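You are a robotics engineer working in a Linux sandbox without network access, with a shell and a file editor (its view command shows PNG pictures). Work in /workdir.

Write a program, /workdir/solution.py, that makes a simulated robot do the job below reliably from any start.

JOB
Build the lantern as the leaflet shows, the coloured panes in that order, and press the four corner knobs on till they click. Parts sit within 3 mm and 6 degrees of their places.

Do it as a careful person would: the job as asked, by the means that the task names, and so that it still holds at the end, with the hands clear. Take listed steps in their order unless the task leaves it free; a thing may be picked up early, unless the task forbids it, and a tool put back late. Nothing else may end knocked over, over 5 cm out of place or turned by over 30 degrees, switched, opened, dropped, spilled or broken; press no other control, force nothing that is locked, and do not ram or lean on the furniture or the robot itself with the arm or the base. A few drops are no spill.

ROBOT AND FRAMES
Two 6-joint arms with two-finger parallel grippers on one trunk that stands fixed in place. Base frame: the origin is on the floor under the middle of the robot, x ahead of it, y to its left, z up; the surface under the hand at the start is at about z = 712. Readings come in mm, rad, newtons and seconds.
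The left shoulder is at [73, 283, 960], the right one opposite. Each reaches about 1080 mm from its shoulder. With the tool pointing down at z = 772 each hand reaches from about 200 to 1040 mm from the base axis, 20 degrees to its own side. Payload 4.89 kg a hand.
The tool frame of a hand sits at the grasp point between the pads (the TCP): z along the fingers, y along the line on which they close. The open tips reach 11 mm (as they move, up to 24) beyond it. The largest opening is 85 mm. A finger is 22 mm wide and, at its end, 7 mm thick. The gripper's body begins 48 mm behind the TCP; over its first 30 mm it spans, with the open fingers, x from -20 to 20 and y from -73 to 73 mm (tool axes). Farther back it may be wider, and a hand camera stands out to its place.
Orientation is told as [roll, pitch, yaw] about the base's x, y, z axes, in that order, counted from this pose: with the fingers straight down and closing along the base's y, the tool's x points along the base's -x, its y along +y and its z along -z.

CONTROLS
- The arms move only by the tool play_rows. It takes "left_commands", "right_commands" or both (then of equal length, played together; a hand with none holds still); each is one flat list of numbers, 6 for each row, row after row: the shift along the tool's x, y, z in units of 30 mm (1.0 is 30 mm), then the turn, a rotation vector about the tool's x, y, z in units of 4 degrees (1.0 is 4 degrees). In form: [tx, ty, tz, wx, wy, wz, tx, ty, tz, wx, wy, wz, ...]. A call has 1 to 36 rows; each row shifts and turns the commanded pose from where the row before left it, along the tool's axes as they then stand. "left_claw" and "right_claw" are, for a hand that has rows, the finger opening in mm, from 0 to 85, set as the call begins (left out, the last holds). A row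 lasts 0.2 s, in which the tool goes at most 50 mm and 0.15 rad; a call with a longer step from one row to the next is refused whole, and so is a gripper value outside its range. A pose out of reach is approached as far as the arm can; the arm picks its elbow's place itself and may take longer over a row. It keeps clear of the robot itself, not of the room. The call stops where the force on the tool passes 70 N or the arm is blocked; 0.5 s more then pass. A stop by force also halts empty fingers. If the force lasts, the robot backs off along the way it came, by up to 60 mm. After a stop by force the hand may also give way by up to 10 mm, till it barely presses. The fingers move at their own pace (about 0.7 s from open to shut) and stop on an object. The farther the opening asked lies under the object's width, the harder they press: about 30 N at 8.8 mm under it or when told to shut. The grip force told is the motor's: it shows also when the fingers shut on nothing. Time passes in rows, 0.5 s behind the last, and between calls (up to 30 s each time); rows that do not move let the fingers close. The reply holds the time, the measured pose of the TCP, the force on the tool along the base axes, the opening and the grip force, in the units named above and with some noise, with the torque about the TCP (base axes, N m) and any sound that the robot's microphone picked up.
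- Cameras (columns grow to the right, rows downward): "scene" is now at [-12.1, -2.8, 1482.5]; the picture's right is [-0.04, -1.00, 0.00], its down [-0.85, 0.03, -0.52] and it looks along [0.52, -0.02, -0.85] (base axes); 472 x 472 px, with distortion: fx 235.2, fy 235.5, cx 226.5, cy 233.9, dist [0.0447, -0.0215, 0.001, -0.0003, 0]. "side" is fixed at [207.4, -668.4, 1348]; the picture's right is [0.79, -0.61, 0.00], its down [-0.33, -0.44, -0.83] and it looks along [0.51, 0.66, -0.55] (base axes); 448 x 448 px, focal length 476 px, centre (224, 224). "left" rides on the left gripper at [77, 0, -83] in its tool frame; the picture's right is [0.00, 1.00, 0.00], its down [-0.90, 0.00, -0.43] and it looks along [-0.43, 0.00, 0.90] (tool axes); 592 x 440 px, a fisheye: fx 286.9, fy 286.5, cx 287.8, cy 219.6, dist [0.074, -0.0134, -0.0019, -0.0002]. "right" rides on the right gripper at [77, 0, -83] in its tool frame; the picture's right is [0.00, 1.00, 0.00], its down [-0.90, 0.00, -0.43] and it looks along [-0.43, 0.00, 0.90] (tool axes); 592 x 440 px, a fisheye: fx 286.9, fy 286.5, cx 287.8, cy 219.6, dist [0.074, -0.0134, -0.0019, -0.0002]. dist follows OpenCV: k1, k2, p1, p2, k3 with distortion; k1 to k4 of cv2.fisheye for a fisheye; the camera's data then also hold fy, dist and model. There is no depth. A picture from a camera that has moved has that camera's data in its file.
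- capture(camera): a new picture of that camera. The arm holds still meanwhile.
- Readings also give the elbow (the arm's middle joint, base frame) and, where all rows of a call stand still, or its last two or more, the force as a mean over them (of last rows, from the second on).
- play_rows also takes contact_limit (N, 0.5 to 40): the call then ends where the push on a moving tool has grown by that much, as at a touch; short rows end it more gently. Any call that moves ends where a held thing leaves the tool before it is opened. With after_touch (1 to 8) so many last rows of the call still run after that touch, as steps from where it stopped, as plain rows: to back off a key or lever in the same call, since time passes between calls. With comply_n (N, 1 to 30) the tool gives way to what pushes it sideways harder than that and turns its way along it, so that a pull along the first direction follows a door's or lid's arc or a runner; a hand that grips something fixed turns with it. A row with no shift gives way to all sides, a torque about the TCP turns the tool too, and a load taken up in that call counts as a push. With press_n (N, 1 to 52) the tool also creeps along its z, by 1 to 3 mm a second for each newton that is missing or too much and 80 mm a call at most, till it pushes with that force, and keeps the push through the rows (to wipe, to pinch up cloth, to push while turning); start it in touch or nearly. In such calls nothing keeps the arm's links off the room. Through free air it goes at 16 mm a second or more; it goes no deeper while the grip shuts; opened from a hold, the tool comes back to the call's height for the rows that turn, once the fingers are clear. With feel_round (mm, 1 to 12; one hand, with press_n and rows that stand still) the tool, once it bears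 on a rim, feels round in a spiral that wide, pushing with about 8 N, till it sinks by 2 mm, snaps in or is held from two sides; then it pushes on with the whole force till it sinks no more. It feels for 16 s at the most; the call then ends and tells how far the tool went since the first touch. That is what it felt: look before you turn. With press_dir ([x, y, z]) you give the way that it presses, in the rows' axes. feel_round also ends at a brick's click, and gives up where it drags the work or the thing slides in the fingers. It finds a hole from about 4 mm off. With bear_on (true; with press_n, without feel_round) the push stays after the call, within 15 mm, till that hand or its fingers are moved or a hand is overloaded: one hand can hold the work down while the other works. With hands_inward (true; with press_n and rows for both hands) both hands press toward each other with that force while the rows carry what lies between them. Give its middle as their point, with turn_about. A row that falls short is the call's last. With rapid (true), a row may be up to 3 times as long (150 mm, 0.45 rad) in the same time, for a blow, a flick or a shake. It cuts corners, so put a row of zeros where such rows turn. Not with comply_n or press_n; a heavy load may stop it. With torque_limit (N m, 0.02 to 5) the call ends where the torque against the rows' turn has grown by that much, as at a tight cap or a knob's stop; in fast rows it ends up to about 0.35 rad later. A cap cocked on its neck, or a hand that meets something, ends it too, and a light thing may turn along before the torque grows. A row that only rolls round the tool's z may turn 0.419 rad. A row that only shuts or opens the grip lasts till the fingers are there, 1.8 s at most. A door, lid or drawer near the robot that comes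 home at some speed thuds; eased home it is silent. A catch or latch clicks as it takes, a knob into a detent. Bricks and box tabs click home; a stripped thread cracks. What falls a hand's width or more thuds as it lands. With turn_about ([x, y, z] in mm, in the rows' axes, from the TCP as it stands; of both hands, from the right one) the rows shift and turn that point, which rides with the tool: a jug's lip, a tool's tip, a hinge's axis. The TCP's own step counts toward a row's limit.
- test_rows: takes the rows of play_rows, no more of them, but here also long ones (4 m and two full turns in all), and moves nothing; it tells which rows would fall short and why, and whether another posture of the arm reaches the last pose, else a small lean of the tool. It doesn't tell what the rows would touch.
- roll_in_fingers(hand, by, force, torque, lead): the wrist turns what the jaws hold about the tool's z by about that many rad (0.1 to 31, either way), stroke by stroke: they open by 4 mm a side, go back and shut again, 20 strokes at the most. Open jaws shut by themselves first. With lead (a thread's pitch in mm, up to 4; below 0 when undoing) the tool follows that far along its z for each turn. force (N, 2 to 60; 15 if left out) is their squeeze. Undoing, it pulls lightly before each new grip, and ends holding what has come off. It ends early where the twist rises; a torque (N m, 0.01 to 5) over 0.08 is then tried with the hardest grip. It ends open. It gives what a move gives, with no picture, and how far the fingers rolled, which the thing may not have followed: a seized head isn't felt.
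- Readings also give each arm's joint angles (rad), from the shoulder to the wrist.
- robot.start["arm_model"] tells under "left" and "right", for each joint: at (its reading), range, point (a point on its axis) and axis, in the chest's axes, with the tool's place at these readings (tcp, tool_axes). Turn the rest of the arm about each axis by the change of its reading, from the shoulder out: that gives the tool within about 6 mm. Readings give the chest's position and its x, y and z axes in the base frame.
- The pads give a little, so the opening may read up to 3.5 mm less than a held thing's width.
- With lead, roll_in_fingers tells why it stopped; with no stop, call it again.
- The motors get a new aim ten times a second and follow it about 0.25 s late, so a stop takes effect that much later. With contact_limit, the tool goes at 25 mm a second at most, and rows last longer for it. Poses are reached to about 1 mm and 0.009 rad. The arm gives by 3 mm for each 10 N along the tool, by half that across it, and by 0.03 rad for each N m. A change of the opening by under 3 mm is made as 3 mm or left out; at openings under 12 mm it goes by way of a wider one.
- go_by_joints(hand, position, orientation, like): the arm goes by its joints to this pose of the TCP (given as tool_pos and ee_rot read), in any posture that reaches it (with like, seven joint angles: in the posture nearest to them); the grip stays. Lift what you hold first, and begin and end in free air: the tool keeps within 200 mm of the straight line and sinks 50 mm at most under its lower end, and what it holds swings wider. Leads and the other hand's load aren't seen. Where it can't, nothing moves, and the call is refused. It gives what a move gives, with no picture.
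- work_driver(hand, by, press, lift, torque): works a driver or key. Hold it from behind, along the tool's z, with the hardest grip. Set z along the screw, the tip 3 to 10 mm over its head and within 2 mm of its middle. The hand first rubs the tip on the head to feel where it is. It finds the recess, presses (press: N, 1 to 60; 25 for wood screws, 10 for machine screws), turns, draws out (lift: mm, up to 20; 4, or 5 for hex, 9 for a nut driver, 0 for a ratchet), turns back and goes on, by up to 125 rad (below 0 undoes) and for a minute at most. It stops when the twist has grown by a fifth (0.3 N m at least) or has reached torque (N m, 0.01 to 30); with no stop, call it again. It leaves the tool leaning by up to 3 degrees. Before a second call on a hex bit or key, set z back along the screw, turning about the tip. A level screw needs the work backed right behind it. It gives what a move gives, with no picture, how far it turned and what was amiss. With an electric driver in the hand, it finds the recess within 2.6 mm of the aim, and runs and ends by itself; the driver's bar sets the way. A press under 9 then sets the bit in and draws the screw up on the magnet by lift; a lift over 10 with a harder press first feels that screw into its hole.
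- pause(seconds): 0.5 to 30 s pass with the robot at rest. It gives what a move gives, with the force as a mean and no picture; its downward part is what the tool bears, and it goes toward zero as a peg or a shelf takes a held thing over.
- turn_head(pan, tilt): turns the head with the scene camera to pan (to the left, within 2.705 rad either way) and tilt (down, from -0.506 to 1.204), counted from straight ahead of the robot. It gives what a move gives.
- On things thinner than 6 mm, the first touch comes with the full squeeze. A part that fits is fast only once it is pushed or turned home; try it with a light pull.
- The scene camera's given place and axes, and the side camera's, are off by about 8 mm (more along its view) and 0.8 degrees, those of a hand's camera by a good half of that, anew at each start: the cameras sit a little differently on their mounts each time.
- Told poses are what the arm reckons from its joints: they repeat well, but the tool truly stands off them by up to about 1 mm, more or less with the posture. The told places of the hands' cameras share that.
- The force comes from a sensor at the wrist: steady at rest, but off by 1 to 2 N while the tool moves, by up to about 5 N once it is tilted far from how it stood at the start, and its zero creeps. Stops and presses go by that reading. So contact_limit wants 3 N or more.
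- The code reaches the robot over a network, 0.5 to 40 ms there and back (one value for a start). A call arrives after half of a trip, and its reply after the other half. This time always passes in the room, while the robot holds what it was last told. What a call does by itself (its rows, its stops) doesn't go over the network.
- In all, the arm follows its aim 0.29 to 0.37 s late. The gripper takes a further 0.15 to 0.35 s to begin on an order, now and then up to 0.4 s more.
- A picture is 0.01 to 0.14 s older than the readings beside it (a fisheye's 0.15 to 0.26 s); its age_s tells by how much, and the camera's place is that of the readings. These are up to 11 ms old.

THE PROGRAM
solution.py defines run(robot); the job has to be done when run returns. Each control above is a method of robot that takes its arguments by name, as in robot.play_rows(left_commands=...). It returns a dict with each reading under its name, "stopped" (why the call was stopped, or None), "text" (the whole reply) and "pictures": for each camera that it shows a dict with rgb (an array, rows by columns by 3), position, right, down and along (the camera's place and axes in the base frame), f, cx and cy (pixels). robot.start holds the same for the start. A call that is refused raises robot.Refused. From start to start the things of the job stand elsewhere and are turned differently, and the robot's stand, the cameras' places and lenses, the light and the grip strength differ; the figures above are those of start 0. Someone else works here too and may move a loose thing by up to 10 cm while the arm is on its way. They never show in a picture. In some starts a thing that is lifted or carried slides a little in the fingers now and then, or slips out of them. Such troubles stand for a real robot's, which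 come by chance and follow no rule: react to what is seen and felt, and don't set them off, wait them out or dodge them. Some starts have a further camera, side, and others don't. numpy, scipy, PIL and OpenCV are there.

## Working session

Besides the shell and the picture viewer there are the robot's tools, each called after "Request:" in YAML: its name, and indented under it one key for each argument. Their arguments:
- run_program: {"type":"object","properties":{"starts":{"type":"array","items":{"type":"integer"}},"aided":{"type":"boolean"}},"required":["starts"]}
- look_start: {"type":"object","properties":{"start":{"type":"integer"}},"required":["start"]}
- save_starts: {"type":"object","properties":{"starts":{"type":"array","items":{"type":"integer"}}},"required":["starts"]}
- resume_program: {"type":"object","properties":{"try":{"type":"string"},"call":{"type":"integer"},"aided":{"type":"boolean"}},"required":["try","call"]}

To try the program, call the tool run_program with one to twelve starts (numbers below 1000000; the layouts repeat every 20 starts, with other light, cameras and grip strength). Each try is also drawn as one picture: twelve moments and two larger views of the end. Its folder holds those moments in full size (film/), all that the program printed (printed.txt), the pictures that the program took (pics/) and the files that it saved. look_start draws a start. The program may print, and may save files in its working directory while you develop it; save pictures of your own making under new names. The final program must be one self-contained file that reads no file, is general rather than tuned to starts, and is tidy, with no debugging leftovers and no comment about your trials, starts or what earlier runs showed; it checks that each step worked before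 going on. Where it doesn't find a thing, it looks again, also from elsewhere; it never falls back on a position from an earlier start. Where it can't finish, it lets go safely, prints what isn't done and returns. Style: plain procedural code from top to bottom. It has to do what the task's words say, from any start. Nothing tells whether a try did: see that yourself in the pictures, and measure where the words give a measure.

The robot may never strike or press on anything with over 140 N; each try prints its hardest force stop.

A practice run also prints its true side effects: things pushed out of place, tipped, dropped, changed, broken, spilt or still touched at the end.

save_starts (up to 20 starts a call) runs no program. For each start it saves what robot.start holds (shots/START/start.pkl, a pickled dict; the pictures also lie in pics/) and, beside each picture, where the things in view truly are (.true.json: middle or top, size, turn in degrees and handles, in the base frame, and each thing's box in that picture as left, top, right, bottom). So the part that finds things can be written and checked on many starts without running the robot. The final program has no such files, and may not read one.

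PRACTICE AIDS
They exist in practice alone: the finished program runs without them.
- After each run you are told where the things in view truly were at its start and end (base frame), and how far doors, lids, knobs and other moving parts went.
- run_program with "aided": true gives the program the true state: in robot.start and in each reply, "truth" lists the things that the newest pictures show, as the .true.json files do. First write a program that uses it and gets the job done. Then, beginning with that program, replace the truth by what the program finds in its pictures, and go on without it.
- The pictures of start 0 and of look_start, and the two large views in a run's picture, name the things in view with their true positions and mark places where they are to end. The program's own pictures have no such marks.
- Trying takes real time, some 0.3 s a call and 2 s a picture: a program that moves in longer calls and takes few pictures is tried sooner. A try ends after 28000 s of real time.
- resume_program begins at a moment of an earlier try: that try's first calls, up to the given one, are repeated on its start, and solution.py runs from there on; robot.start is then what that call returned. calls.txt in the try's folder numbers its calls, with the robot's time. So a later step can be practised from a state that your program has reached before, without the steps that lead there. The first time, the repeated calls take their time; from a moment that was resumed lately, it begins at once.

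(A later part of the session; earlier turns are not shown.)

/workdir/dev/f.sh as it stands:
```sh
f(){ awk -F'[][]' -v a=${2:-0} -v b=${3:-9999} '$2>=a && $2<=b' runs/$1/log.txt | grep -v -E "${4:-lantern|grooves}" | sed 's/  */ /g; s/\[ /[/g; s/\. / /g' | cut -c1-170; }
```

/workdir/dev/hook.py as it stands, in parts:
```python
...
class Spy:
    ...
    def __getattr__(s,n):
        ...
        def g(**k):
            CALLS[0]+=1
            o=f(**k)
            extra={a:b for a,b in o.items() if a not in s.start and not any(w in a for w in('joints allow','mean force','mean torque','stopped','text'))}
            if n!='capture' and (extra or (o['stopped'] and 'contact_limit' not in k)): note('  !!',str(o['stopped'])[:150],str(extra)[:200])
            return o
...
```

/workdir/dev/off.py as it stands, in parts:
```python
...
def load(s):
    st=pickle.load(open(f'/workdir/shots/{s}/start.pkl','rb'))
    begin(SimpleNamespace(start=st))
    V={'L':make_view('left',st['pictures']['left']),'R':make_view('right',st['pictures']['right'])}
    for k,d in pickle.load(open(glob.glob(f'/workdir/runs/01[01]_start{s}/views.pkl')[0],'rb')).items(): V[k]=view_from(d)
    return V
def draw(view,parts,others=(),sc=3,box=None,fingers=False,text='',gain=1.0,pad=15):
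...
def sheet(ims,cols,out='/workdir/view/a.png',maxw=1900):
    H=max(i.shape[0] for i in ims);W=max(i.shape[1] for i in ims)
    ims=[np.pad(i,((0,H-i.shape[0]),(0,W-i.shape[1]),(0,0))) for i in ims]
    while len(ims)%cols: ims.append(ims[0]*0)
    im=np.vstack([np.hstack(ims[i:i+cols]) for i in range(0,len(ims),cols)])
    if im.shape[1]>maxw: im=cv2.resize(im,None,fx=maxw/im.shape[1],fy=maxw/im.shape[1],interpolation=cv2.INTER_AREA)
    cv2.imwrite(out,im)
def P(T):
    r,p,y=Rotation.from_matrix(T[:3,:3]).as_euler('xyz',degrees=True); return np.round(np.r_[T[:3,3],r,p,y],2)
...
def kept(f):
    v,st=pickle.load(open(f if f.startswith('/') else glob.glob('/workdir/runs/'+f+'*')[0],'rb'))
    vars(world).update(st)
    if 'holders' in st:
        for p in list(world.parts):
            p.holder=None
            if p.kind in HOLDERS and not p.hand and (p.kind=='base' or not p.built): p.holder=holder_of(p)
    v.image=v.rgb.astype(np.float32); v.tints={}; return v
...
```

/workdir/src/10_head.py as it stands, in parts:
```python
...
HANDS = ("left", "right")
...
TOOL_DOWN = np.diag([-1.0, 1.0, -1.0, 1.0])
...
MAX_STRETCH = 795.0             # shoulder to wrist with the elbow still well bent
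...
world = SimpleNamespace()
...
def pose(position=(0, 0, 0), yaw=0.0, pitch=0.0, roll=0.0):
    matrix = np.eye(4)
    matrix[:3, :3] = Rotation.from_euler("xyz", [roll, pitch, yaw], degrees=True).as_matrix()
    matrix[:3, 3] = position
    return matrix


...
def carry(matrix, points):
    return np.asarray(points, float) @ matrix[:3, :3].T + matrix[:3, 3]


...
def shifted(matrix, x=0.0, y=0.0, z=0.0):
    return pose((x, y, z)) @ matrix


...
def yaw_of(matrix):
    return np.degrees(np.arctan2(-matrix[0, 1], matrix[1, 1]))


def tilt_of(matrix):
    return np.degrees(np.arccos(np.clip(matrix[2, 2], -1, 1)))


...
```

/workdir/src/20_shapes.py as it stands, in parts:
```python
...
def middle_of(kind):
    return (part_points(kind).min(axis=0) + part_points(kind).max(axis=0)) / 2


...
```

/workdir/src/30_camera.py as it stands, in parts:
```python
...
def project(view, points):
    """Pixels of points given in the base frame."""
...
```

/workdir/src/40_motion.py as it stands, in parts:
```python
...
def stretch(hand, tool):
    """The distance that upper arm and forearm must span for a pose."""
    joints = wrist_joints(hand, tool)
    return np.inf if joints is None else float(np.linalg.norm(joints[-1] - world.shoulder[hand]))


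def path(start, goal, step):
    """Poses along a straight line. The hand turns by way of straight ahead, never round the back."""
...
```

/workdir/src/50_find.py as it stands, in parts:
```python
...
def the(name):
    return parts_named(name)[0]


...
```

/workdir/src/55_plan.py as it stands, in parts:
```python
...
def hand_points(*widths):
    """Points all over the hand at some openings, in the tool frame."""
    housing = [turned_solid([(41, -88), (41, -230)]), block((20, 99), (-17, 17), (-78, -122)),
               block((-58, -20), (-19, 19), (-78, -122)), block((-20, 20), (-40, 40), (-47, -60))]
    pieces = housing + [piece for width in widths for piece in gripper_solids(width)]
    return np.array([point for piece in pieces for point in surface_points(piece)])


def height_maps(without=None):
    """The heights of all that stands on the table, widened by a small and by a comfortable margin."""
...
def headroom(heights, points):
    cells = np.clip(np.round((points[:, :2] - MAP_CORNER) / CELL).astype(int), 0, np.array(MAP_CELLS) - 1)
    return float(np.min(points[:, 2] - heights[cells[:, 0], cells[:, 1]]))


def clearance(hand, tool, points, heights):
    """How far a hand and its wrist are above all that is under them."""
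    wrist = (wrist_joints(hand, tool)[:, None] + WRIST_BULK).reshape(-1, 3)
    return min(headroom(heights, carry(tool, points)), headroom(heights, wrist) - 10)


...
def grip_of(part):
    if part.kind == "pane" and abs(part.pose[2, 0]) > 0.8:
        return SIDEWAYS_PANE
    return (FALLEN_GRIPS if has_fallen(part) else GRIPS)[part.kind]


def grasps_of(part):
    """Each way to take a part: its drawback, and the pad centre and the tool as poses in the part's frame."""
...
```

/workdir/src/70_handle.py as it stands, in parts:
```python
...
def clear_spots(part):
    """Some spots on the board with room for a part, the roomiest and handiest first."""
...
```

```bash
cd /workdir; for s in 2 5 7 12 13 16; do echo "== $s"; grep -E "DROPPED|RESULT|SKIP|NOWAY|relay|MISS|LOST" runs/020_start$s/log.txt | sed 's/  */ /g' | cut -c1-60 | tr '\n' ';' | sed 's/\[[- 0-9.]*\];/;/g; s/DROPPED/D/g; s/RESULT/R/g'; echo; done; . dev/f.sh; f 020_start2 40 330 "lantern|grooves|found|stray|straddle" | cut -c1-140
```

```text
== 2
[46] D post 4.76 ;[71] LOST post 18.0;[82] R up post;[97] D knob 60.15 ;[105] relay knob ;[198] R up knob;[216] D light 79.88 ;[219] MISS right [-39.13 -0.75 97.89 0.02 -0.69 -0.06] None;[221] MISS left [-38.48 88.06 5.1 1.39 2.21 11.53] None;[223] MISS right [-30.94 -1.05 80.73 0.11 -1.09 -0.01] None;[225] MISS left [ 52.51 38.5 -7.58 -7.06 2.08 -57.52] None;[227] MISS right [-22.7 -0.22 62.94 -0.17 -1.55 -0.02] None;[229] MISS left [ 34.55 -60.01 -5.36 -14.6 1.45 -118.87] Non;[230] MISS left [ -90.9 -241.4 0.4 0.45 -4.85 -18.1 ] stoppe;[232] MISS right [-12.39 20.24 51.15 2.5 0.63 2.75] None;[234] MISS left [ 99.4 243.26 -0.1 0.62 -4.64 -17.53] None;[235] MISS right [ 58.3 533.16 45.4 14.37 19.89 -38.19] stop;[237] MISS left [ 90.8 16.06 -2.3 0.86 -4.14 -12.84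] None;[238] MISS right [ 55.3 271.56 37.8 14.71 16.76 -30.96] stop;[239] MISS left [ -88. -268.1 -2.2 1.46 -5.73 -7.41] stopped;[241] MISS right [-0.74 21.99 2.36 5.58 2.68 1.63] stopped i;[243] MISS left [-78.79 231.56 -52.6 8.09 -4.13 47.22] None;[244] MISS right [445.03 173.67 -17. 27.85 5.96 -75.69] stop;[246] MISS left [ 96.81 94.08 -50.5 8.39 -6.02 46.56] None;[247] MISS right [258.68 51.36 -15.5 27.13 6.47 -66.11] stop;[248] MISS left [-107. -318.3 -1.8 4.61 -8.75 -6.02] stopped;[250] MISS right [ 6.61 14.09 -5.36 1. -1.06 -0.44] None;[252] MISS left [ -6. 139.16 -46.4 5.64 -7.56 -6.31] None;[253] MISS right [-21.9 404.56 -19. 19.26 14.68 -9.68] stopp;[254] MISS left [ 0.6 -71.84 -33.1 7.43 -3.69 1.56] stopped ;[255] MISS right [ -8.8 191.06 -6.3 19.46 12.77 -5.24] stopp;[256] MISS left [ -91.2 -372.3 -4.1 8.82 -4.04 3.53] stopped;[258] MISS right [ 3.74 9.74 -2.78 2.16 -0.93 -0.37] None;[260] MISS left [120.88 24.01 -33.4 5.89 -6.13 -32.3 ] None;[278] NOWAY light ;[284] NOWAY light ;[290] NOWAY light ;[296] NOWAY light ;[303] NOWAY light ;[310] R gave up light;[327] D green pane 97.38 [ 783.8 -297.3 841.1 -0. 5.1 ;[403] R missing green pane;[418] D roof 59.32 [ 570.4 -487.1 813.8 -5.9 -20.7 9.5;[426] R up roof;[439] D frame 7.85 ;[447] R up frame;
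== 5
[24] MISS left [ 3. 5.43 1.1 0.17 -0.23 0. ] None;[47] D post 92.34 ;[55] relay post ;[180] R up post;[198] D knob 55.93 ;[237] relay knob ;[247] relay knob ;[260] MISS right [ 0.21 0.1 -0.59 -0.06 -0.15 0.21] stopped ;[297] R up knob;[310] D light 6.28 ;[318] R up light;[333] D green pane 85.53 [ 772.8 -335.6 831.8 0.3 -11.;[341] NOWAY green pane ;[347] NOWAY green pane ;[353] NOWAY green pane ;[359] NOWAY green pane ;[366] NOWAY green pane ;[373] R gave up green pane;[393] D roof 28.29 ;[401] R up roof;[416] D frame 72.48 [ 600.5 -338.1 826.6 -22.2 0.1 0.3;[425] R up frame;
== 7
[46] D post 66.48 ;[81] R up post;[97] D knob 59.3 ;[109] NOWAY knob ;[121] NOWAY knob ;[133] NOWAY knob ;[145] NOWAY knob ;[157] NOWAY knob ;[169] R gave up knob;[172] SKIP light;[188] D green pane 18.58 [ 725.7 -255.4 762.3 0.1 -0.2;[223] relay green pane ;[295] R up green pane;[309] D roof 16.09 ;[329] R up roof;[344] D frame 45.62 ;[352] R up frame;
== 12
[46] D post 33.22 ;[54] NOWAY post ;[64] NOWAY post ;[74] NOWAY post ;[84] NOWAY post ;[94] NOWAY post ;[104] R gave up post;[120] D knob 43.69 ;[131] NOWAY knob ;[137] NOWAY knob ;[143] NOWAY knob ;[149] NOWAY knob ;[155] NOWAY knob ;[161] R gave up knob;[178] D light 30.36 ;[189] R up light;[204] D green pane 39.33 [ 712.2 -249.2 788.3 -0. -21.;[212] relay green pane ;[261] LOST green pane 84.8;[270] relay green pane ;[327] R up green pane;[344] D roof 97.68 ;[347] MISS left [-47.64 -0.01 56.32 -0.21 -0.63 -0.21] None;[349] MISS right [ 94.16 47.47 -14.75 3.61 1.83 29.09] None;[351] MISS left [-33.13 0.29 41.53 -0.08 -1.09 0.09] None;[353] MISS right [ 48.17 -79.73 -6.77 -4.33 1.35 -32.8 ] Non;[355] MISS left [-22.28 -0.31 29.91 -0.25 -1.49 -0.17] None;[357] MISS right [ -74.76 -95.65 10.2 -12.86 1.02 -100.47] N;[359] MISS left [-9.93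 0.13 17.21 -0. -0.46 -0. ] None;[396] R up roof;[412] D frame 16.72 ;[420] R up frame;
== 13
[24] MISS left [ 4.29 9.14 1.2 0.06 -0.29 0. ] None;[46] D post 11.18 ;[129] NOWAY post ;[277] R up post;[294] D knob 35.03 ;[302] R up knob;[308] SKIP light;[324] D green pane 33.06 [ 813.5 -317.8 777.5 -0.2 8.2;[357] R up green pane;[371] D roof 92.06 ;[379] R up roof;[393] D frame 30.03 ;[401] R up frame;
== 16
[45] D post 14.12 ;[55] relay post ;[127] R up post;[142] D knob 82.49 ;[150] NOWAY knob ;[157] NOWAY knob ;[163] NOWAY knob ;[169] NOWAY knob ;[175] NOWAY knob ;[181] R gave up knob;[198] D light 34.39 ;[205] R up light;[222] D green pane 90.23 [ 732.2 -293.2 835.2 0.1 8.3 ;[230] R up green pane;[245] D roof 76.06 [ 486.2 -199.8 857.6 -50.8 53.9 -27;[266] R up roof;[281] D frame 38.97 ;[289] R up frame;
[42] gripped 18.0 31.2 [-0.93 0 -0.32] 0.56 -0.17
[46] DROPPED post 4.76 [706.5 111.7 760.7 0 0 0 ]
[56] EST [638.26 143.69 725.86] 90.08
[56] TRUE post [638.0, 143.0, 727.0] -104.0 90
[56] take post left 26.7 [601.4 152.7 744.7 0.8 -45 -14.7] -> [700.1 91.1 816.4 0 45.1 -90.2]
[60] loose post 0.55 [684.3 131.9 726.7 58 89.6 -136.2] 89.79
[63] loose post 0.47 [685.4 131.6 726.2 -121.7 89.9 44 ] 90.05
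[66] gripped 18.0 30.3 [0.6 -0.15 0.01] -0.26 0.48
[71] held post 0.22 [0.22, 0.2] [-0.47 -0.18 0.59 -0.12 0.26 0.03]
[71] LOST post 18.0
[82] RESULT up post
[82] MARK d0 t 150.3 cpu 38
[82] take knob left 0.2 [533.1 206.3 744.7 0 0 -30.6] -> [533.1 206.3 844.7 0 0 -30.6]
[86] loose knob 0.77 [533.1 206.4 717.9 -0.1 -0.1 -0.2] 0.13
[89] loose knob 0.76 [533.1 206.5 717.8 -0.1 -0.1 -0.7] 0.17
[92] gripped 18.9 30.6 [-0.44 -0.72 -0.91] 0.24 -0.48
[97] !! None {'heard': 'thud'}
[97] DROPPED knob 60.15 [533.2 152.3 805.4 -10.6 -17.4 1.1]
[105] EST [570.16 169.1 727.03] 149.49
[105] TRUE knob [570.0, 169.0, 728.0] -95.0 151
[105] relay knob [549.9 -9.4 726.4 0 85 90 ]
[105] take knob left 16.5 [568.3 164.2 747.1 3 -30 58.2] -> [549.9 -15.4 745.5 0 34.6 -90 ]
[108] loose knob 0.76 [574.8 175.2 733 -175.9 56.3 61.9] 123.59
[108] take knob left 9.8 [568.5 164 746.2 2.6 -30 57.2] -> [549.9 -7.7 749.7 0 8.6 -90 ]
[112] loose knob 0.7 [574.6 175.1 732.7 -173.9 57.9 63 ] 121.9
[115] loose knob 0.55 [574.5 175.2 733.1 -175.8 55.4 63.2] 124.53
[118] gripped 18.9 30.6 [-0.17 -1.61 0.72] 0.1 1.3
[123] down [-0.08 -0.35 0.43] [-0.4 -1 0.3]
[132] EST [550.08 -0.61 726.67] 107.49
[132] TRUE knob [550.0, -1.0, 727.0] 138.0 108
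[132] take knob left 31.4 [550.2 11.9 744.4 -2.6 -50 -86.1] -> [560.2 57.6 742.6 -0 57.5 -60 ]
[135] loose knob 0.74 [550.4 -10 728.4 -159.7 82.4 -69.3] 97.14
[135] take knob right 23.9 [549.5 10.7 743.5 -4.1 49.9 87.4] -> [534.9 -158.3 744.6 0 -47.2 30 ]
[140] loose knob 0.65 [550.1 -0.8 718 0 -0 -0.3] 0.01
[147] EST [550.65 -0.05 726.36] 104.67
[147] TRUE knob [550.0, -1.0, 727.0] 138.0 108
[147] take knob left 29.1 [549.9 9.3 743.6 0.3 -45 -85.9] -> [559.4 59 740.7 -0 59.7 -60 ]
[152] loose knob 0.73 [550.7 -9.5 728.5 -151.7 84.8 -59.8] 94.59
[152] take knob right 22.8 [549.3 9.8 745 -3.5 44.9 89.5] -> [534.5 -158.5 744 0 -49.6 30 ]
[157] loose knob 0.68 [550.2 -10.5 726.1 21.7 83.4 109.9] 83.9
[157] take knob right 18.6 [551.5 7.3 745.3 3.2 40 90.4] -> [535.2 -158.1 745.8 -0 -43.9 30 ]
[161] loose knob 0.6 [550.7 -0.8 718 -0 0 -0.2] 0.0
[168] EST [550.54 -0.37 726.92] 103.41
[168] TRUE knob [550.0, -1.0, 727.0] 138.0 108
[168] take knob left 28.2 [550.3 9 744.2 -1.5 -45 -85.3] -> [559.3 59.1 741.1 0 58.4 -60 ]
[173] loose knob 0.74 [550.9 -10.2 727.8 145.4 86.2 -121.5] 93.09
[173] take knob left 22.1 [550.5 9.2 744.6 -3 -45 -84.8] -> [565.3 66.6 744.4 0 48.1 -30 ]
[177] loose knob 0.75 [550.6 -10.1 728.2 -171.2 85.5 -80.4] 94.42
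[180] loose knob 0.69 [550.5 -10.6 728.6 -171.6 80.1 -81.6] 99.75
[184] gripped 18.3 30.9 [-0.72 0.64 -0.77] 0.12 0.14
[189] down [0.27 0.1 -2.64] [-0.8 -1.3 0.2]
[198] RESULT up knob
[198] MARK d1 t 394.8 cpu 78
[198] take light right 0.0 [599.9 208.3 747.1 0 0 48.3] -> [599.9 208.3 847.1 0 0 48.3]
[204] loose light 0.89 [600.4 207.9 717.9 0.3 -0.1 2.4] 0.3
[207] loose light 0.88 [600.6 208 717.8 0.4 -0.1 2.8] 0.45
[211] gripped 37.5 3.2 [0.41 0.22 -0.37] 1.2 0.64
[215] !! None {'right hand out of reach, approached as far as the arm can': 'row 4 (row 4: joint 3 at its end (1 is at the shoulder); short 
[216] !! None {'heard': 'thud'}
[216] DROPPED light 79.88 [605.4 160.2 826 -16.4 16.4 0.6]
[217] !! None {'right hand out of reach, approached as far as the arm can': 'row 2 (row 2: joint 3 at its end (1 is at the shoulder); short 
[218] !! None {'right hand out of reach, approached as far as the arm can': 'row 1 (row 1: joint 3 at its end (1 is at the shoulder); short 
[219] !! None {'right hand out of reach, approached as far as the arm can': 'row 2 (row 2: joint 3 at its end (1 is at the shoulder); short 
[219] MISS right [-39.13 -0.75 97.89 0.02 -0.69 -0.06] None
[220] !! None {'left hand out of reach, approached as far as the arm can': 'row 8 (row 8: the arm would meet the other arm; short by 21.0 mm
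[221] !! None {'left hand out of reach, approached as far as the arm can': 'row 1 (row 1: the arm would meet the other arm; short by 10.0 mm
[221] MISS left [-38.48 88.06 5.1 1.39 2.21 11.53] None
[222] !! None {'right hand out of reach, approached as far as the arm can': 'row 1 (row 1: joint 3 at its end (1 is at the shoulder); short 
[223] !! None {'right hand out of reach, approached as far as the arm can': 'row 2 (row 2: joint 3 at its end (1 is at the shoulder); short 
[223] MISS right [-30.94 -1.05 80.73 0.11 -1.09 -0.01] None
[224] !! None {'left hand out of reach, approached as far as the arm can': 'row 1 (row 1: the arm would meet the other arm; short by 7.0 mm 
[225] !! None {'left hand out of reach, approached as far as the arm can': 'row 1 (row 1: the arm would meet the other arm; short by 7.0 mm 
[225] MISS left [52.51 38.5 -7.58 -7.06 2.08 -57.52] None
[226] !! None {'right hand out of reach, approached as far as the arm can': 'row 1 (row 1: joint 3 at its end (1 is at the shoulder); short 
[227] !! None {'right hand out of reach, approached as far as the arm can': 'row 2 (row 2: joint 3 at its end (1 is at the shoulder); short 
[227] MISS right [-22.7 -0.22 62.94 -0.17 -1.55 -0.02] None
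[228] !! None {'left hand out of reach, approached as far as the arm can': 'row 2 (row 2: the arm would meet the other arm; short by 3.0 mm 
[229] !! None {'left hand out of reach, approached as far as the arm can': 'row 1 (row 1: the arm would meet the other arm; short by 4.0 mm 
[229] MISS left [34.55 -60.01 -5.36 -14.6 1.45 -118.87] None
[230] !! stopped in row 3 (left hand): the force on the tool passed its limit at 85 N (the readings are from after the stop) (hand on the ot
[230] MISS left [-90.9 -241.4 0.4 0.45 -4.85 -18.1 ] stopped in row 3 (left hand): the force on the tool passed its limit at 85 N (the readi
[231] !! None {'right hand out of reach, approached as far as the arm can': 'row 1 (row 1: joint 3 at its end (1 is at the shoulder); short 
[232] !! None {'right hand out of reach, approached as far as the arm can': 'row 2 (row 2: joint 3 at its end (1 is at the shoulder); short 
[232] MISS right [-12.39 20.24 51.15 2.5 0.63 2.75] None
[233] !! None {'left hand out of reach, approached as far as the arm can': 'row 1 (row 1: the arm would meet the other arm; short by 22.0 mm
[234] !! None {'left hand out of reach, approached as far as the arm can': 'row 1 (row 1: the arm would meet the other arm; short by 10.0 mm
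[234] MISS left [99.4 243.26 -0.1 0.62 -4.64 -17.53] None
[235] !! stopped in row 3 (left hand): the force on the tool passed its limit at 109 N (the readings are from after the stop) (hand on the o
[235] MISS right [58.3 533.16 45.4 14.37 19.89 -38.19] stopped in row 3 (left hand): the force on the tool passed its limit at 109 N (the re
[236] !! None {'left hand out of reach, approached as far as the arm can': 'row 1 (row 1: the arm would meet the other arm; short by 26.0 mm
[237] !! None {'left hand out of reach, approached as far as the arm can': 'row 1 (row 1: the arm would meet the other arm; short by 8.0 mm 
[237] MISS left [90.8 16.06 -2.3 0.86 -4.14 -12.84] None
[238] !! stopped in row 3 (left hand): the force on the tool passed its limit at 111 N (the readings are from after the stop) (hand on the o
[238] MISS right [55.3 271.56 37.8 14.71 16.76 -30.96] stopped in row 3 (left hand): the force on the tool passed its limit at 111 N (the re
[239] !! stopped in row 3 (left hand): the force on the tool passed its limit at 113 N (the readings are from after the stop) (hand on the o
[239] MISS left [-88 -268.1 -2.2 1.46 -5.73 -7.41] stopped in row 3 (left hand): the force on the tool passed its limit at 113 N (the readin
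[240] !! None {'stops so far': '4, the hardest at 113 N'}
[241] !! stopped in row 6 (right hand): the force on the tool passed its limit at 77 N (the readings are from after the stop) (hand on the o
[241] MISS right [-0.74 21.99 2.36 5.58 2.68 1.63] stopped in row 6 (right hand): the force on the tool passed its limit at 77 N (the readin
[242] !! None {'left hand out of reach, approached as far as the arm can': 'row 1 (row 1: the arm would meet the other arm; short by 32.0 mm
[243] !! None {'left hand out of reach, approached as far as the arm can': 'row 1 (row 1: the arm would meet the other arm; short by 10.0 mm
[243] MISS left [-78.79 231.56 -52.6 8.09 -4.13 47.22] None
[244] !! stopped in row 3 (left hand): the force on the tool passed its limit at 103 N (the readings are from after the stop) (hand on the o
[244] MISS right [445.03 173.67 -17 27.85 5.96 -75.69] stopped in row 3 (left hand): the force on the tool passed its limit at 103 N (the re
[245] !! None {'left hand out of reach, approached as far as the arm can': 'row 1 (row 1: the arm would meet the other arm; short by 6.0 mm 
[246] !! None {'left hand out of reach, approached as far as the arm can': 'row 1 (row 1: the arm would meet the other arm; short by 10.0 mm
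[246] MISS left [96.81 94.08 -50.5 8.39 -6.02 46.56] None
[247] !! stopped in row 5 (left hand): the force on the tool passed its limit at 100 N (the readings are from after the stop) (hand on the o
[247] MISS right [258.68 51.36 -15.5 27.13 6.47 -66.11] stopped in row 5 (left hand): the force on the tool passed its limit at 100 N (the r
[248] !! stopped in row 3 (left hand): the force on the tool passed its limit at 110 N (the readings are from after the stop) (hand on the o
[248] MISS left [-107 -318.3 -1.8 4.61 -8.75 -6.02] stopped in row 3 (left hand): the force on the tool passed its limit at 110 N (the readi
[249] !! None {'stops so far': '8, the hardest at 113 N'}
[250] !! None {'stops so far': '8, the hardest at 113 N'}
[250] MISS right [6.61 14.09 -5.36 1 -1.06 -0.44] None
[251] !! None {'left hand out of reach, approached as far as the arm can': 'row 2 (row 2: the arm would meet the other arm; short by 22.0 mm
[252] !! None {'left hand out of reach, approached as far as the arm can': 'row 1 (row 1: the arm would meet the other arm; short by 10.0 mm
[252] MISS left [-6 139.16 -46.4 5.64 -7.56 -6.31] None
[253] !! stopped in row 4 (left hand): the force on the tool passed its limit at 110 N (the readings are from after the stop) (hand on the o
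[253] MISS right [-21.9 404.56 -19 19.26 14.68 -9.68] stopped in row 4 (left hand): the force on the tool passed its limit at 110 N (the rea
[254] !! stopped in row 4 (left hand): the force on the tool passed its limit at 100 N (the readings are from after the stop) (hand on the o
[254] MISS left [0.6 -71.84 -33.1 7.43 -3.69 1.56] stopped in row 4 (left hand): the force on the tool passed its limit at 100 N (the readin
[255] !! stopped in row 3 (right hand): the force on the tool passed its limit at 101 N (the readings are from after the stop) (hand on the 
[255] MISS right [-8.8 191.06 -6.3 19.46 12.77 -5.24] stopped in row 3 (right hand): the force on the tool passed its limit at 101 N (the re
[256] !! stopped in row 3 (left hand): the force on the tool passed its limit at 86 N (the readings are from after the stop) (hand on the ot
[256] MISS left [-91.2 -372.3 -4.1 8.82 -4.04 3.53] stopped in row 3 (left hand): the force on the tool passed its limit at 86 N (the readin
[257] !! None {'stops so far': '12, the hardest at 113 N'}
[258] !! None {'stops so far': '12, the hardest at 113 N'}
[258] MISS right [3.74 9.74 -2.78 2.16 -0.93 -0.37] None
[259] !! None {'left hand out of reach, approached as far as the arm can': 'row 2 (row 2: the arm would meet the other arm; short by 13.0 mm
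[260] !! None {'left hand out of reach, approached as far as the arm can': 'row 1 (row 1: the arm would meet the other arm; short by 10.0 mm
[260] MISS left [120.88 24.01 -33.4 5.89 -6.13 -32.3 ] None
[261] !! None {'stops so far': '12, the hardest at 113 N'}
[262] !! None {'stops so far': '12, the hardest at 113 N'}
[264] !! None {'stops so far': '12, the hardest at 113 N'}
[265] !! None {'stops so far': '12, the hardest at 113 N'}
[267] !! None {'stops so far': '12, the hardest at 113 N'}
[269] !! None {'stops so far': '12, the hardest at 113 N'}
[270] !! None {'stops so far': '12, the hardest at 113 N'}
[271] !! None {'stops so far': '12, the hardest at 113 N'}
[272] !! None {'stops so far': '12, the hardest at 113 N'}
[274] !! None {'stops so far': '12, the hardest at 113 N'}
[276] !! None {'stops so far': '12, the hardest at 113 N'}
[277] !! None {'stops so far': '12, the hardest at 113 N'}
[278] EST [591 131.16 735.9 ] 90.0
[278] TRUE light [591.0, 131.0, 737.0] -32.0 90
[278] NOWAY light [600.7 146.3 735.9 -90 82.9 147.5]
[279] !! None {'stops so far': '12, the hardest at 113 N'}
[281] !! None {'stops so far': '12, the hardest at 113 N'}
[283] !! None {'stops so far': '12, the hardest at 113 N'}
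[284] EST [591.13 131.31 736.24] 90.03
[284] TRUE light [591.0, 131.0, 737.0] -32.0 90
[284] NOWAY light [600.7 146.5 736.2 -90.5 86.5 147.3]
[285] !! None {'stops so far': '12, the hardest at 113 N'}
[287] !! None {'stops so far': '12, the hardest at 113 N'}
[289] !! None {'stops so far': '12, the hardest at 113 N'}
[290] EST [591.37 131.38 735.91] 90.1
[290] TRUE light [591.0, 131.0, 737.0] -32.0 90
[290] NOWAY light [600.9 146.6 735.9 98.4 89.3 -23.7]
[291] !! None {'stops so far': '12, the hardest at 113 N'}
[293] !! None {'stops so far': '12, the hardest at 113 N'}
[295] !! None {'stops so far': '12, the hardest at 113 N'}
[296] EST [591.31 131.36 735.92] 90.1
[296] TRUE light [591.0, 131.0, 737.0] -32.0 90
[296] NOWAY light [600.9 146.6 736 111.7 89.7 -10.5]
[297] !! None {'stops so far': '12, the hardest at 113 N'}
[299] !! None {'stops so far': '12, the hardest at 113 N'}
[301] !! None {'stops so far': '12, the hardest at 113 N'}
[302] !! None {'stops so far': '12, the hardest at 113 N'}
[303] EST [591.24 131.44 735.96] 90.06
[303] TRUE light [591.0, 131.0, 737.0] -32.0 90
[303] NOWAY light [601 146.6 736 -90.6 83.6 146.8]
[304] !! None {'stops so far': '12, the hardest at 113 N'}
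[305] !! None {'stops so far': '12, the hardest at 113 N'}
[307] !! None {'stops so far': '12, the hardest at 113 N'}
[309] !! None {'stops so far': '12, the hardest at 113 N'}
[310] RESULT gave up light
[310] MARK d2 t 605.4 cpu 132
[310] take green pane right 2.5 [780 -318.4 796.8 0 0 89.9] -> [780 -318.4 896.8 0 0 89.9]
[311] !! None {'stops so far': '12, the hardest at 113 N'}
[312] !! None {'stops so far': '12, the hardest at 113 N'}
[313] !! None {'stops so far': '12, the hardest at 113 N'}
[314] !! None {'stops so far': '12, the hardest at 113 N'}
[315] loose green pane 0.61 [780.5 -319.1 718 1.7 -0.5 90.3] 1.76
[316] !! None {'stops so far': '12, the hardest at 113 N'}
[317] !! None {'stops so far': '12, the hardest at 113 N'}
[318] loose green pane 0.69 [780.7 -319.2 717.8 1.1 -0.4 89.9] 1.2
[319] !! None {'stops so far': '12, the hardest at 113 N'}
[320] !! None {'stops so far': '12, the hardest at 113 N'}
[321] !! None {'stops so far': '12, the hardest at 113 N'}
[322] !! None {'stops so far': '12, the hardest at 113 N'}
[322] gripped 2.8 26.0 [0.34 0.04 -0.59] 0.24 -0.21
[323] !! None {'stops so far': '12, the hardest at 113 N'}
[324] !! None {'stops so far': '12, the hardest at 113 N'}
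[325] !! None {'stops so far': '12, the hardest at 113 N'}
[326] !! None {'stops so far': '12, the hardest at 113 N'}
[327] !! None {'heard': 'thud', 'stops so far': '12, the hardest at 113 N'}
[327] DROPPED green pane 97.38 [783.8 -297.3 841.1 -0 5.1 90 ]
[328] !! None {'stops so far': '12, the hardest at 113 N'}
[329] !! None {'stops so far': '12, the hardest at 113 N'}
[330] !! None {'stops so far': '12, the hardest at 113 N'}
```

```bash
cd /workdir && sed -i "s/'stopped','text'))/'stopped','text','stops so far'))/" dev/hook.py && cat > dev/o17.py <<'E'
exec(open('/workdir/dev/off.py').read())
def why(hand,tool,points,maps,rise):
    if tilt_of(tool@TOOL_DOWN)>66: return 'tilt'
    if abs(yaw_of(tool))>150: return 'yaw'
    r=stretch(hand,tool)
    if r==np.inf: return 'wrist'
    if r>MAX_STRETCH: return 'reach'
    if stretch(hand,shifted(tool,z=rise))>MAX_STRETCH+8: return 'rise'
    if headroom(maps[0],carry(tool,points))<.3: return 'hand'
    if clearance(hand,tool,points,maps[0])<.3: return 'wristbulk'
    return 'OK'
def picks(part):
    maps,grip=height_maps(part),grip_of(part); points=hand_points(grip.width,grip.opening)
    from collections import Counter
    for hand in HANDS:
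        R=[(round(P(part.pose@t@TOOL_DOWN)[5]/5)*5,round(P(part.pose@t@TOOL_DOWN)[4]),why(hand,part.pose@t,points,maps,130)) for _,c,t in grasps_of(part)]
        ok={}
        for y,p,w in R:
            if w=='OK': ok.setdefault(round(y/45)*45,[]).append(p)
        print('  ',hand,dict(Counter(w for *_,w in R)),{y:(min(p),max(p)) for y,p in ok.items()})
CASES=[('020_start2','d2'),('020_start5','d3'),('020_start7','d1'),('020_start12','d0'),('020_start12','d1'),('020_start16','d1')]
def case(r,m):
    vars(world).update(pickle.load(open(f'/workdir/runs/{r}/state_{m}.pkl','rb')))
    p=[q for q in world.parts if q.name.startswith('lost')][-1]; return p
if __name__=='__main__':
  ims=[]
  for r,m in CASES:
    p=case(r,m); print(r,p.name,P(p.pose),round(tilt_of(p.pose)),'B',the('base').pose[:2,3],'spots',len(clear_spots(p))); picks(p)
    call=int([l for l in open(f'/workdir/runs/{r}/log.txt') if f'MARK {m}' in l][0].split(']')[0][1:])
    f=sorted(g for g in glob.glob(f'/workdir/runs/{r}/k*_i1.pkl') if int(os.path.basename(g)[1:4])<=call)[-1]
    v=kept(f); c=project(v,carry(p.pose,middle_of(p.kind))); ims.append(draw(v,[p],sc=2,box=[c[0]-140,c[1]-110,c[0]+140,c[1]+110],text=r))
  sheet(ims,3)
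E
python3 dev/o17.py 2>&1 | grep -v -i -E "gimbal|as_euler"
```

```text
020_start2 lost light [600.98 146.53 735.89  87.81  88.36 -34.63] 90 B [ 705.22 -149.51] spots 5
   left {'hand': 42} {}
   right {'wrist': 21, 'hand': 16, 'reach': 5} {}
020_start5 lost pane [ 789.45 -311.78  753.03   93.78   43.37  152.  ] 93 B [ 705.55 -199.91] spots 3
   left {'wrist': 38, 'reach': 120, 'hand': 178} {}
   right {'wrist': 64, 'hand': 272} {}
020_start7 lost knob [685.89 239.25 726.32 -17.51  86.97  19.97] 87 B [ 654.62 -100.51] spots 5
   left {'hand': 80, 'wrist': 4} {}
   right {'hand': 20, 'reach': 22, 'wrist': 42} {}
020_start12 lost post [ 782.53  227.92  720.74 -101.18   89.83 -103.68] 90 B [ 654.62 -100.38] spots 0
   left {'hand': 26, 'wristbulk': 12, 'OK': 48, 'reach': 37, 'rise': 3, 'yaw': 126} {0: (-35, 5)}
   right {'reach': 123, 'hand': 3, 'yaw': 126} {}
020_start12 lost knob [ 561.68   62.    726.26   40.37   84.61 -107.07] 86 B [ 654.62 -100.38] spots 5
   left {'hand': 84} {}
   right {'wrist': 42, 'hand': 40, 'reach': 2} {}
020_start16 lost knob [ 525.22 -144.89  725.87   -2.13   87.68  167.43] 88 B [ 655.24 -151.17] spots 5
   left {'yaw': 42, 'hand': 40, 'reach': 2} {}
   right {'yaw': 42, 'hand': 42} {}
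```

View /workdir/view/a.png

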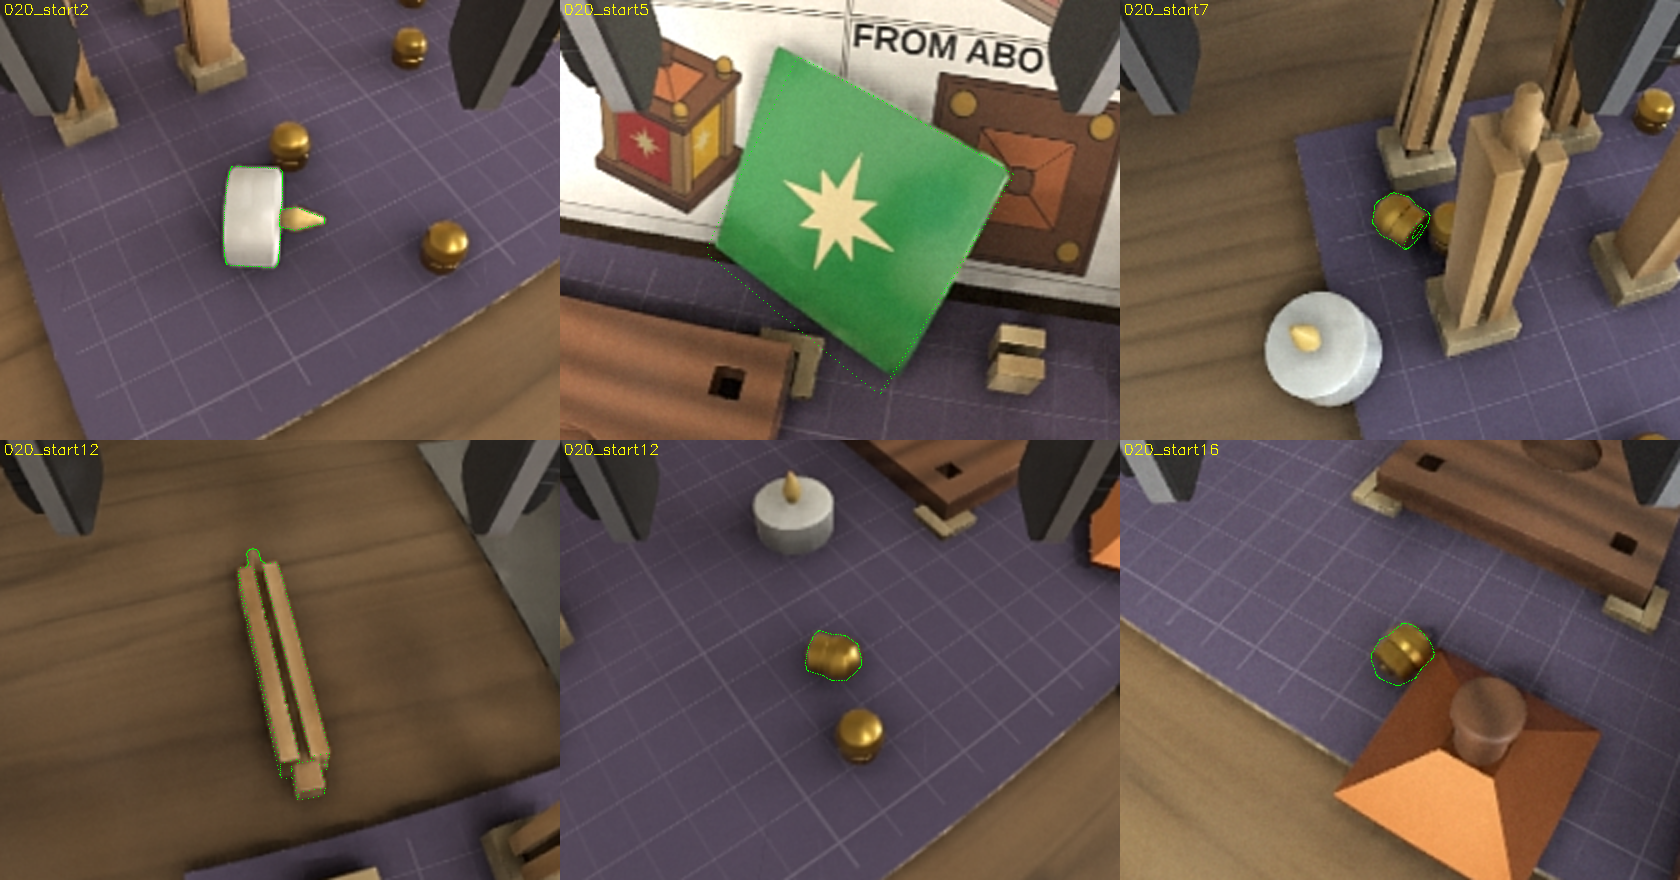

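```bash
cd /workdir && . dev/f.sh; X="lantern|grooves|found|stray|straddle|EST|MARK"; g(){ echo "== $1"; f $1 $2 $3 "$X" | cut -c1-118; }; g 020_start5 48 297; g 020_start7 189 295; grep -h "gripped 3[5-9]" runs/0{18,20}*/log.txt | cut -c1-30 | tr '\n' ' '
```

```text
== 020_start5
[55] TRUE post [633.0, 136.0, 731.0] 95.0 95
[55] relay post [600.1 26.6 727 -90 90 0 ]
[55] take post right 8.3 [634 136.4 747.9 0.6 0 5.1] -> [600.1 72 748.9 0 4.7 90 ]
[60] loose post 0.62 [590.5 132.4 727.2 -18.7 85.3 -14 ] 85.51
[63] loose post 0.61 [590.4 132.3 727.1 -14.7 85 -10 ] 85.15
[66] gripped 18.0 35.8 [0.55 0.58 0.78] 0.63 0.07
[71] down [0.12 -0.51 0.64] [0.3 0.3 1.5]
[83] TRUE post [600.0, 69.0, 727.0] 180.0 90
[83] take post left 21.1 [600.1 33 745.1 2.1 45 -88.7] -> [683.3 129.8 815 -0 -44.6 -0.3]
[86] loose post 0.89 [600 117.9 728.1 132.5 89.1 42.4] 90.62
[89] loose post 0.87 [599.8 118 727.6 -77.8 88.6 -167.8] 89.71
[92] gripped 18.0 35.2 [0.52 0.52 -0.24] 0.31 0.07
[97] held post 0.67 [0.67, 0.63] [0.36 -0.22 2.76 -0.07 0.07 0.07]
[99] held post 0.68 [0.68, 0.66] [0.22 -0.26 3.23 -0.03 -0.26 0.1 ]
[103] probe [-1 1] False [0.31 -0.31 0.96] [0 1.2 1.8] [-0.47 -0.62 -0.28]
[106] probe [-1 1] False [-0.51 0.94 0.78] [-0.3 1.4 1.9] [-0.56 -0.68 -0.36]
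[109] probe [0 -1] False [-0.19 -0.11 0.86] [0 2.1 1.4] [-0.47 -0.62 -0.28]
[112] probe [2 1] False [2.01 0.59 0.86] [-0.1 1 1.9] [-0.47 -0.62 -0.28]
[115] probe [-3 -1] False [-0.78 -0.11 0.64] [0.5 1.2 1.8] [-0.48 -0.57 -0.28]
[118] probe [2 0] False [0.81 -0.43 0.86] [0.1 1.3 1.7] [-0.48 -0.62 -0.34]
[120] probe [0 0] False [0.83 0.29 0.72] [0.2 0.6 1.5] [-0.48 -0.51 -0.28]
[126] held post 0.67 [0.67, 0.64] [0.59 -0.24 3.73 0.04 -0.22 0.07]
[128] held post 0.71 [0.71, 0.65] [0.31 -0.25 3.9 0.04 -0.43 0.09]
[132] probe [-1 1] False [0.4 0.06 0.43] [-0.1 0.7 1.6] [-0.53 -0.74 -0.4 ]
[135] probe [-1 0] False [-0.7 0.56 0.23] [-0.6 0.5 2.2] [-0.53 -0.74 -0.4 ]
[138] probe [1 -1] False [0.79 -1.14 0.35] [0.1 1.2 1.5] [-0.53 -0.8 -0.4 ]
[141] probe [-1 1] False [-0.3 0.24 0.53] [0.1 1 1.4] [-0.53 -0.74 -0.46]
[144] probe [2 0] False [1.67 -0.34 0.57] [-0.5 1.5 2.4] [-0.53 -0.85 -0.4 ]
[147] probe [-2 0] False [-0.61 0.16 0.35] [-0.6 0.6 1.7] [-0.53 -0.8 -0.4 ]
[150] probe [2 0] False [0.78 -0.28 0.41] [-0.1 1.4 1.7] [-0.45 -0.4 -0.03]
[156] held post 0.7 [0.7, 0.65] [0.1 -0.26 3.82 0.08 -0.51 0.05]
[158] held post 0.72 [0.72, 0.65] [0.09 -0.26 4.05 0.05 -0.62 0.06]
[162] probe [-2 1] False [-0.83 -0.17 -0.32] [-0.6 1.7 1.5] [-0.56 -0.45 -0.2 ]
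[165] probe [1 0] False [0.33 -0.51 0.55] [-0.7 0.3 2.2] [-0.48 -0.62 -0.12]
[168] probe [0 1] False [-0.64 0.73 0.01] [-0.5 0.8 0.8] [-0.56 -0.5 -0.2 ]
[171] probe [1 -1] False [0.34 0.39 0.42] [-0.3 0.5 1.6] [-0.48 -0.56 -0.12]
[173] probe [0 0] False [1.46 0.08 0.47] [0.2 1 1.6] [-0.56 -0.96 -0.09]
[176] probe [-2 -1] True [-1.34 -0.8 -4.6 ] [-0.3 0.9 1 ] [-0.4 -0.5 -0.16]
[178] seated False [-1.66 -1.08 1.02] [-0.8 1 2.5]
[180] RESULT up post
[180] take knob right 0.1 [744.2 -56.6 745.1 0 0 30 ] -> [744.2 -56.6 845.1 0 0 30 ]
[186] loose knob 0.78 [743.7 -56.8 717.9 0 -0.1 -0.2] 0.12
[189] loose knob 0.77 [743.8 -56.7 717.8 0 -0.2 -1.2] 0.22
[193] gripped 18.3 36.0 [0.5 1.08 1.08] 0.18 -0.1
[198] DROPPED knob 55.93 [736.5 -87.5 801 -2.4 4.2 -1.3]
[206] TRUE knob [702.0, -55.0, 727.0] 47.0 108
[206] take knob right 22.0 [708.7 -60.7 745 -0.7 40 -42.5] -> [535 -109 745.5 -0 -50.7 30 ]
[209] loose knob 0.69 [694.6 -48.7 726.7 7.7 86.9 -33 ] 86.91
[209] take knob right 15.5 [706.8 -59.4 746 0.5 35 -40.4] -> [686.9 -32.8 749.6 -0 -36.9 30 ]
[213] loose knob 0.76 [695.3 -48.7 726.2 7.7 77.6 -35 ] 77.71
[213] take knob right 13.6 [706.7 -60 747.1 2 35 -41.4] -> [688.6 -31.8 752 0 -27.7 30 ]
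[217] loose knob 0.72 [695.7 -48.6 726 11.2 74 -31.5] 74.35
[220] loose knob 0.77 [695.9 -49.1 725.5 4.4 67 -39 ] 67.07
[223] gripped 18.8 36.2 [-1.31 1.2 -0.91] -0.18 0.63
[228] down [0.29 -0.49 -5.48] [-0.1 0.7 -0.9]
[237] TRUE knob [704.0, -19.0, 727.0] 109.0 81
[237] relay knob [575.6 40.1 726.4 0 85 90 ]
[237] take knob right 6.3 [703.9 -19.4 747.1 0.9 -10 23.7] -> [575.6 49.2 752.2 -0 -9.8 90 ]
[240] loose knob 0.72 [703 -18.8 718 0 0 0.1] 0.05
[247] TRUE knob [704.0, -19.0, 727.0] 109.0 81
[247] relay knob [575.6 40.1 726.4 0 85 90 ]
[247] take knob right 8.3 [702.1 -18.3 747.3 -3.2 -15 24 ] -> [575.6 48.5 752.7 -0 -14.4 90 ]
[250] loose knob 0.7 [694.9 -22.8 726.1 -4.2 83.6 20 ] 83.66
[253] loose knob 0.75 [694.6 -22.7 725.8 -1.3 79 21.4] 79.03
[256] gripped 18.8 35.4 [0.36 1.01 -0.28] -0.21 -0.33
[260] !! stopped in row 4 (right hand): the held thing left the tool; the commanded pose is now the measured one {}
[260] MISS right [0.21 0.1 -0.59 -0.06 -0.15 0.21] stopped in row 4 (right hand): the held thing left the tool; the co
[260] down [-0.16 -0.18 18.87] [-1 0.9 -0.3]
[271] TRUE knob [554.0, 24.0, 727.0] 121.0 85
[271] take knob right 19.0 [546.5 19.3 744.8 -1.2 -45 28.9] -> [565.2 -91.5 746.4 -0 41.4 30 ]
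[276] loose knob 0.78 [561.7 27.9 726.2 -0.7 79.8 -153.9] 79.85
[279] loose knob 0.75 [562.5 28.2 725.8 0.9 80.8 -152.4] 80.84
[283] gripped 18.3 36.3 [-0.62 0.78 -0.49] 0.21 -0.01
[288] down [0.01 -0.12 -2.65] [0 0 3.5]
[297] RESULT up knob
[297] take light right 0.2 [614.4 -44.8 748.1 0 0 27.4] -> [614.4 -44.8 848.1 0 0 27.4]
== 020_start7
[223] TRUE green pane [695.0, -257.0, 761.0] -90.0 54
[223] relay green pane [535.1 29.5 719.5 90 0 180 ]
[223] take green pane right 20.2 [692.1 -257.9 782.1 -0.2 30 1.5] -> [535.1 93.7 737.2 0 -9.6 -90 ]
[226] loose green pane 0.44 [733.9 -257.1 730.9 50.9 0.5 -89.4] 50.92
[229] loose green pane 0.4 [734.3 -257 731 51.5 0.6 -89.5] 51.55
[237] gripped 84.8 38.3 [0.04 0.21 0.68] 2.77 -4.12
[242] down [-0.41 4.55 4.38] [0.2 -0.6 0.3]
[254] TRUE green pane [534.0, 84.0, 719.0] 180.0 90
[254] take green pane right 31.8 [533.6 54.4 734.4 -0.4 50 -90.6] -> [715.7 -270.5 792 -0 -40.1 0 ]
[260] loose green pane 0.82 [534.2 38.4 719.3 89.4 0.1 179.7] 89.37
[263] loose green pane 0.78 [534.3 38.7 719.3 89.6 -0 179.7] 89.59
[271] gripped 84.8 33.2 [1.3 -0.14 3.37] 0.92 -1.48
[276] held green pane 0.55 [0.55, 0.44] [1.07 0.19 -0.42 -0.35 -0.28 0.26]
[278] held green pane 0.53 [0.71, 0.63] [1.09 0.33 -0.06 -0.85 -0.34 0.28]
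[282] probe [-1 0] False [-0.4 0.66 1.06] [0.2 -1.9 0.5] [-0.32 -0.43 0.02]
[285] probe [0 -1] False [-0.7 -0.04 0.96] [0.5 -1.9 0.3] [-0.32 -0.34 0.09]
[288] probe [1 0] False [0.1 -0.54 1.06] [0 -2 -0.2] [-0.32 -0.43 0.02]
[291] probe [1 1] True [1.5 0.46 -5.14] [-0.3 -2.1 -0.7] [-0.32 -0.43 0.02]
[293] seated False [1.3 0.58 1.46] [0.4 -2.5 0.5]
[295] RESULT up green pane
[295] take roof right 0.1 [587.1 -457.1 773.3 0 0 -8.2] -> [587.1 -457.1 873.3 0 0 -8.2]
[153]  gripped 37.5 3.5 [ 0.25 [197]  gripped 37.2 2.9 [-0.49 [208]  gripped 38.0 4.7 [0.52  [174]  gripped 37.5 4.9 [-0.18 [194]  gripped 37.6 5.2 [ 0.63 [211]  gripped 37.5 3.2 [ 0.41 [306]  gripped 37.1 3.6 [-0.34 
```

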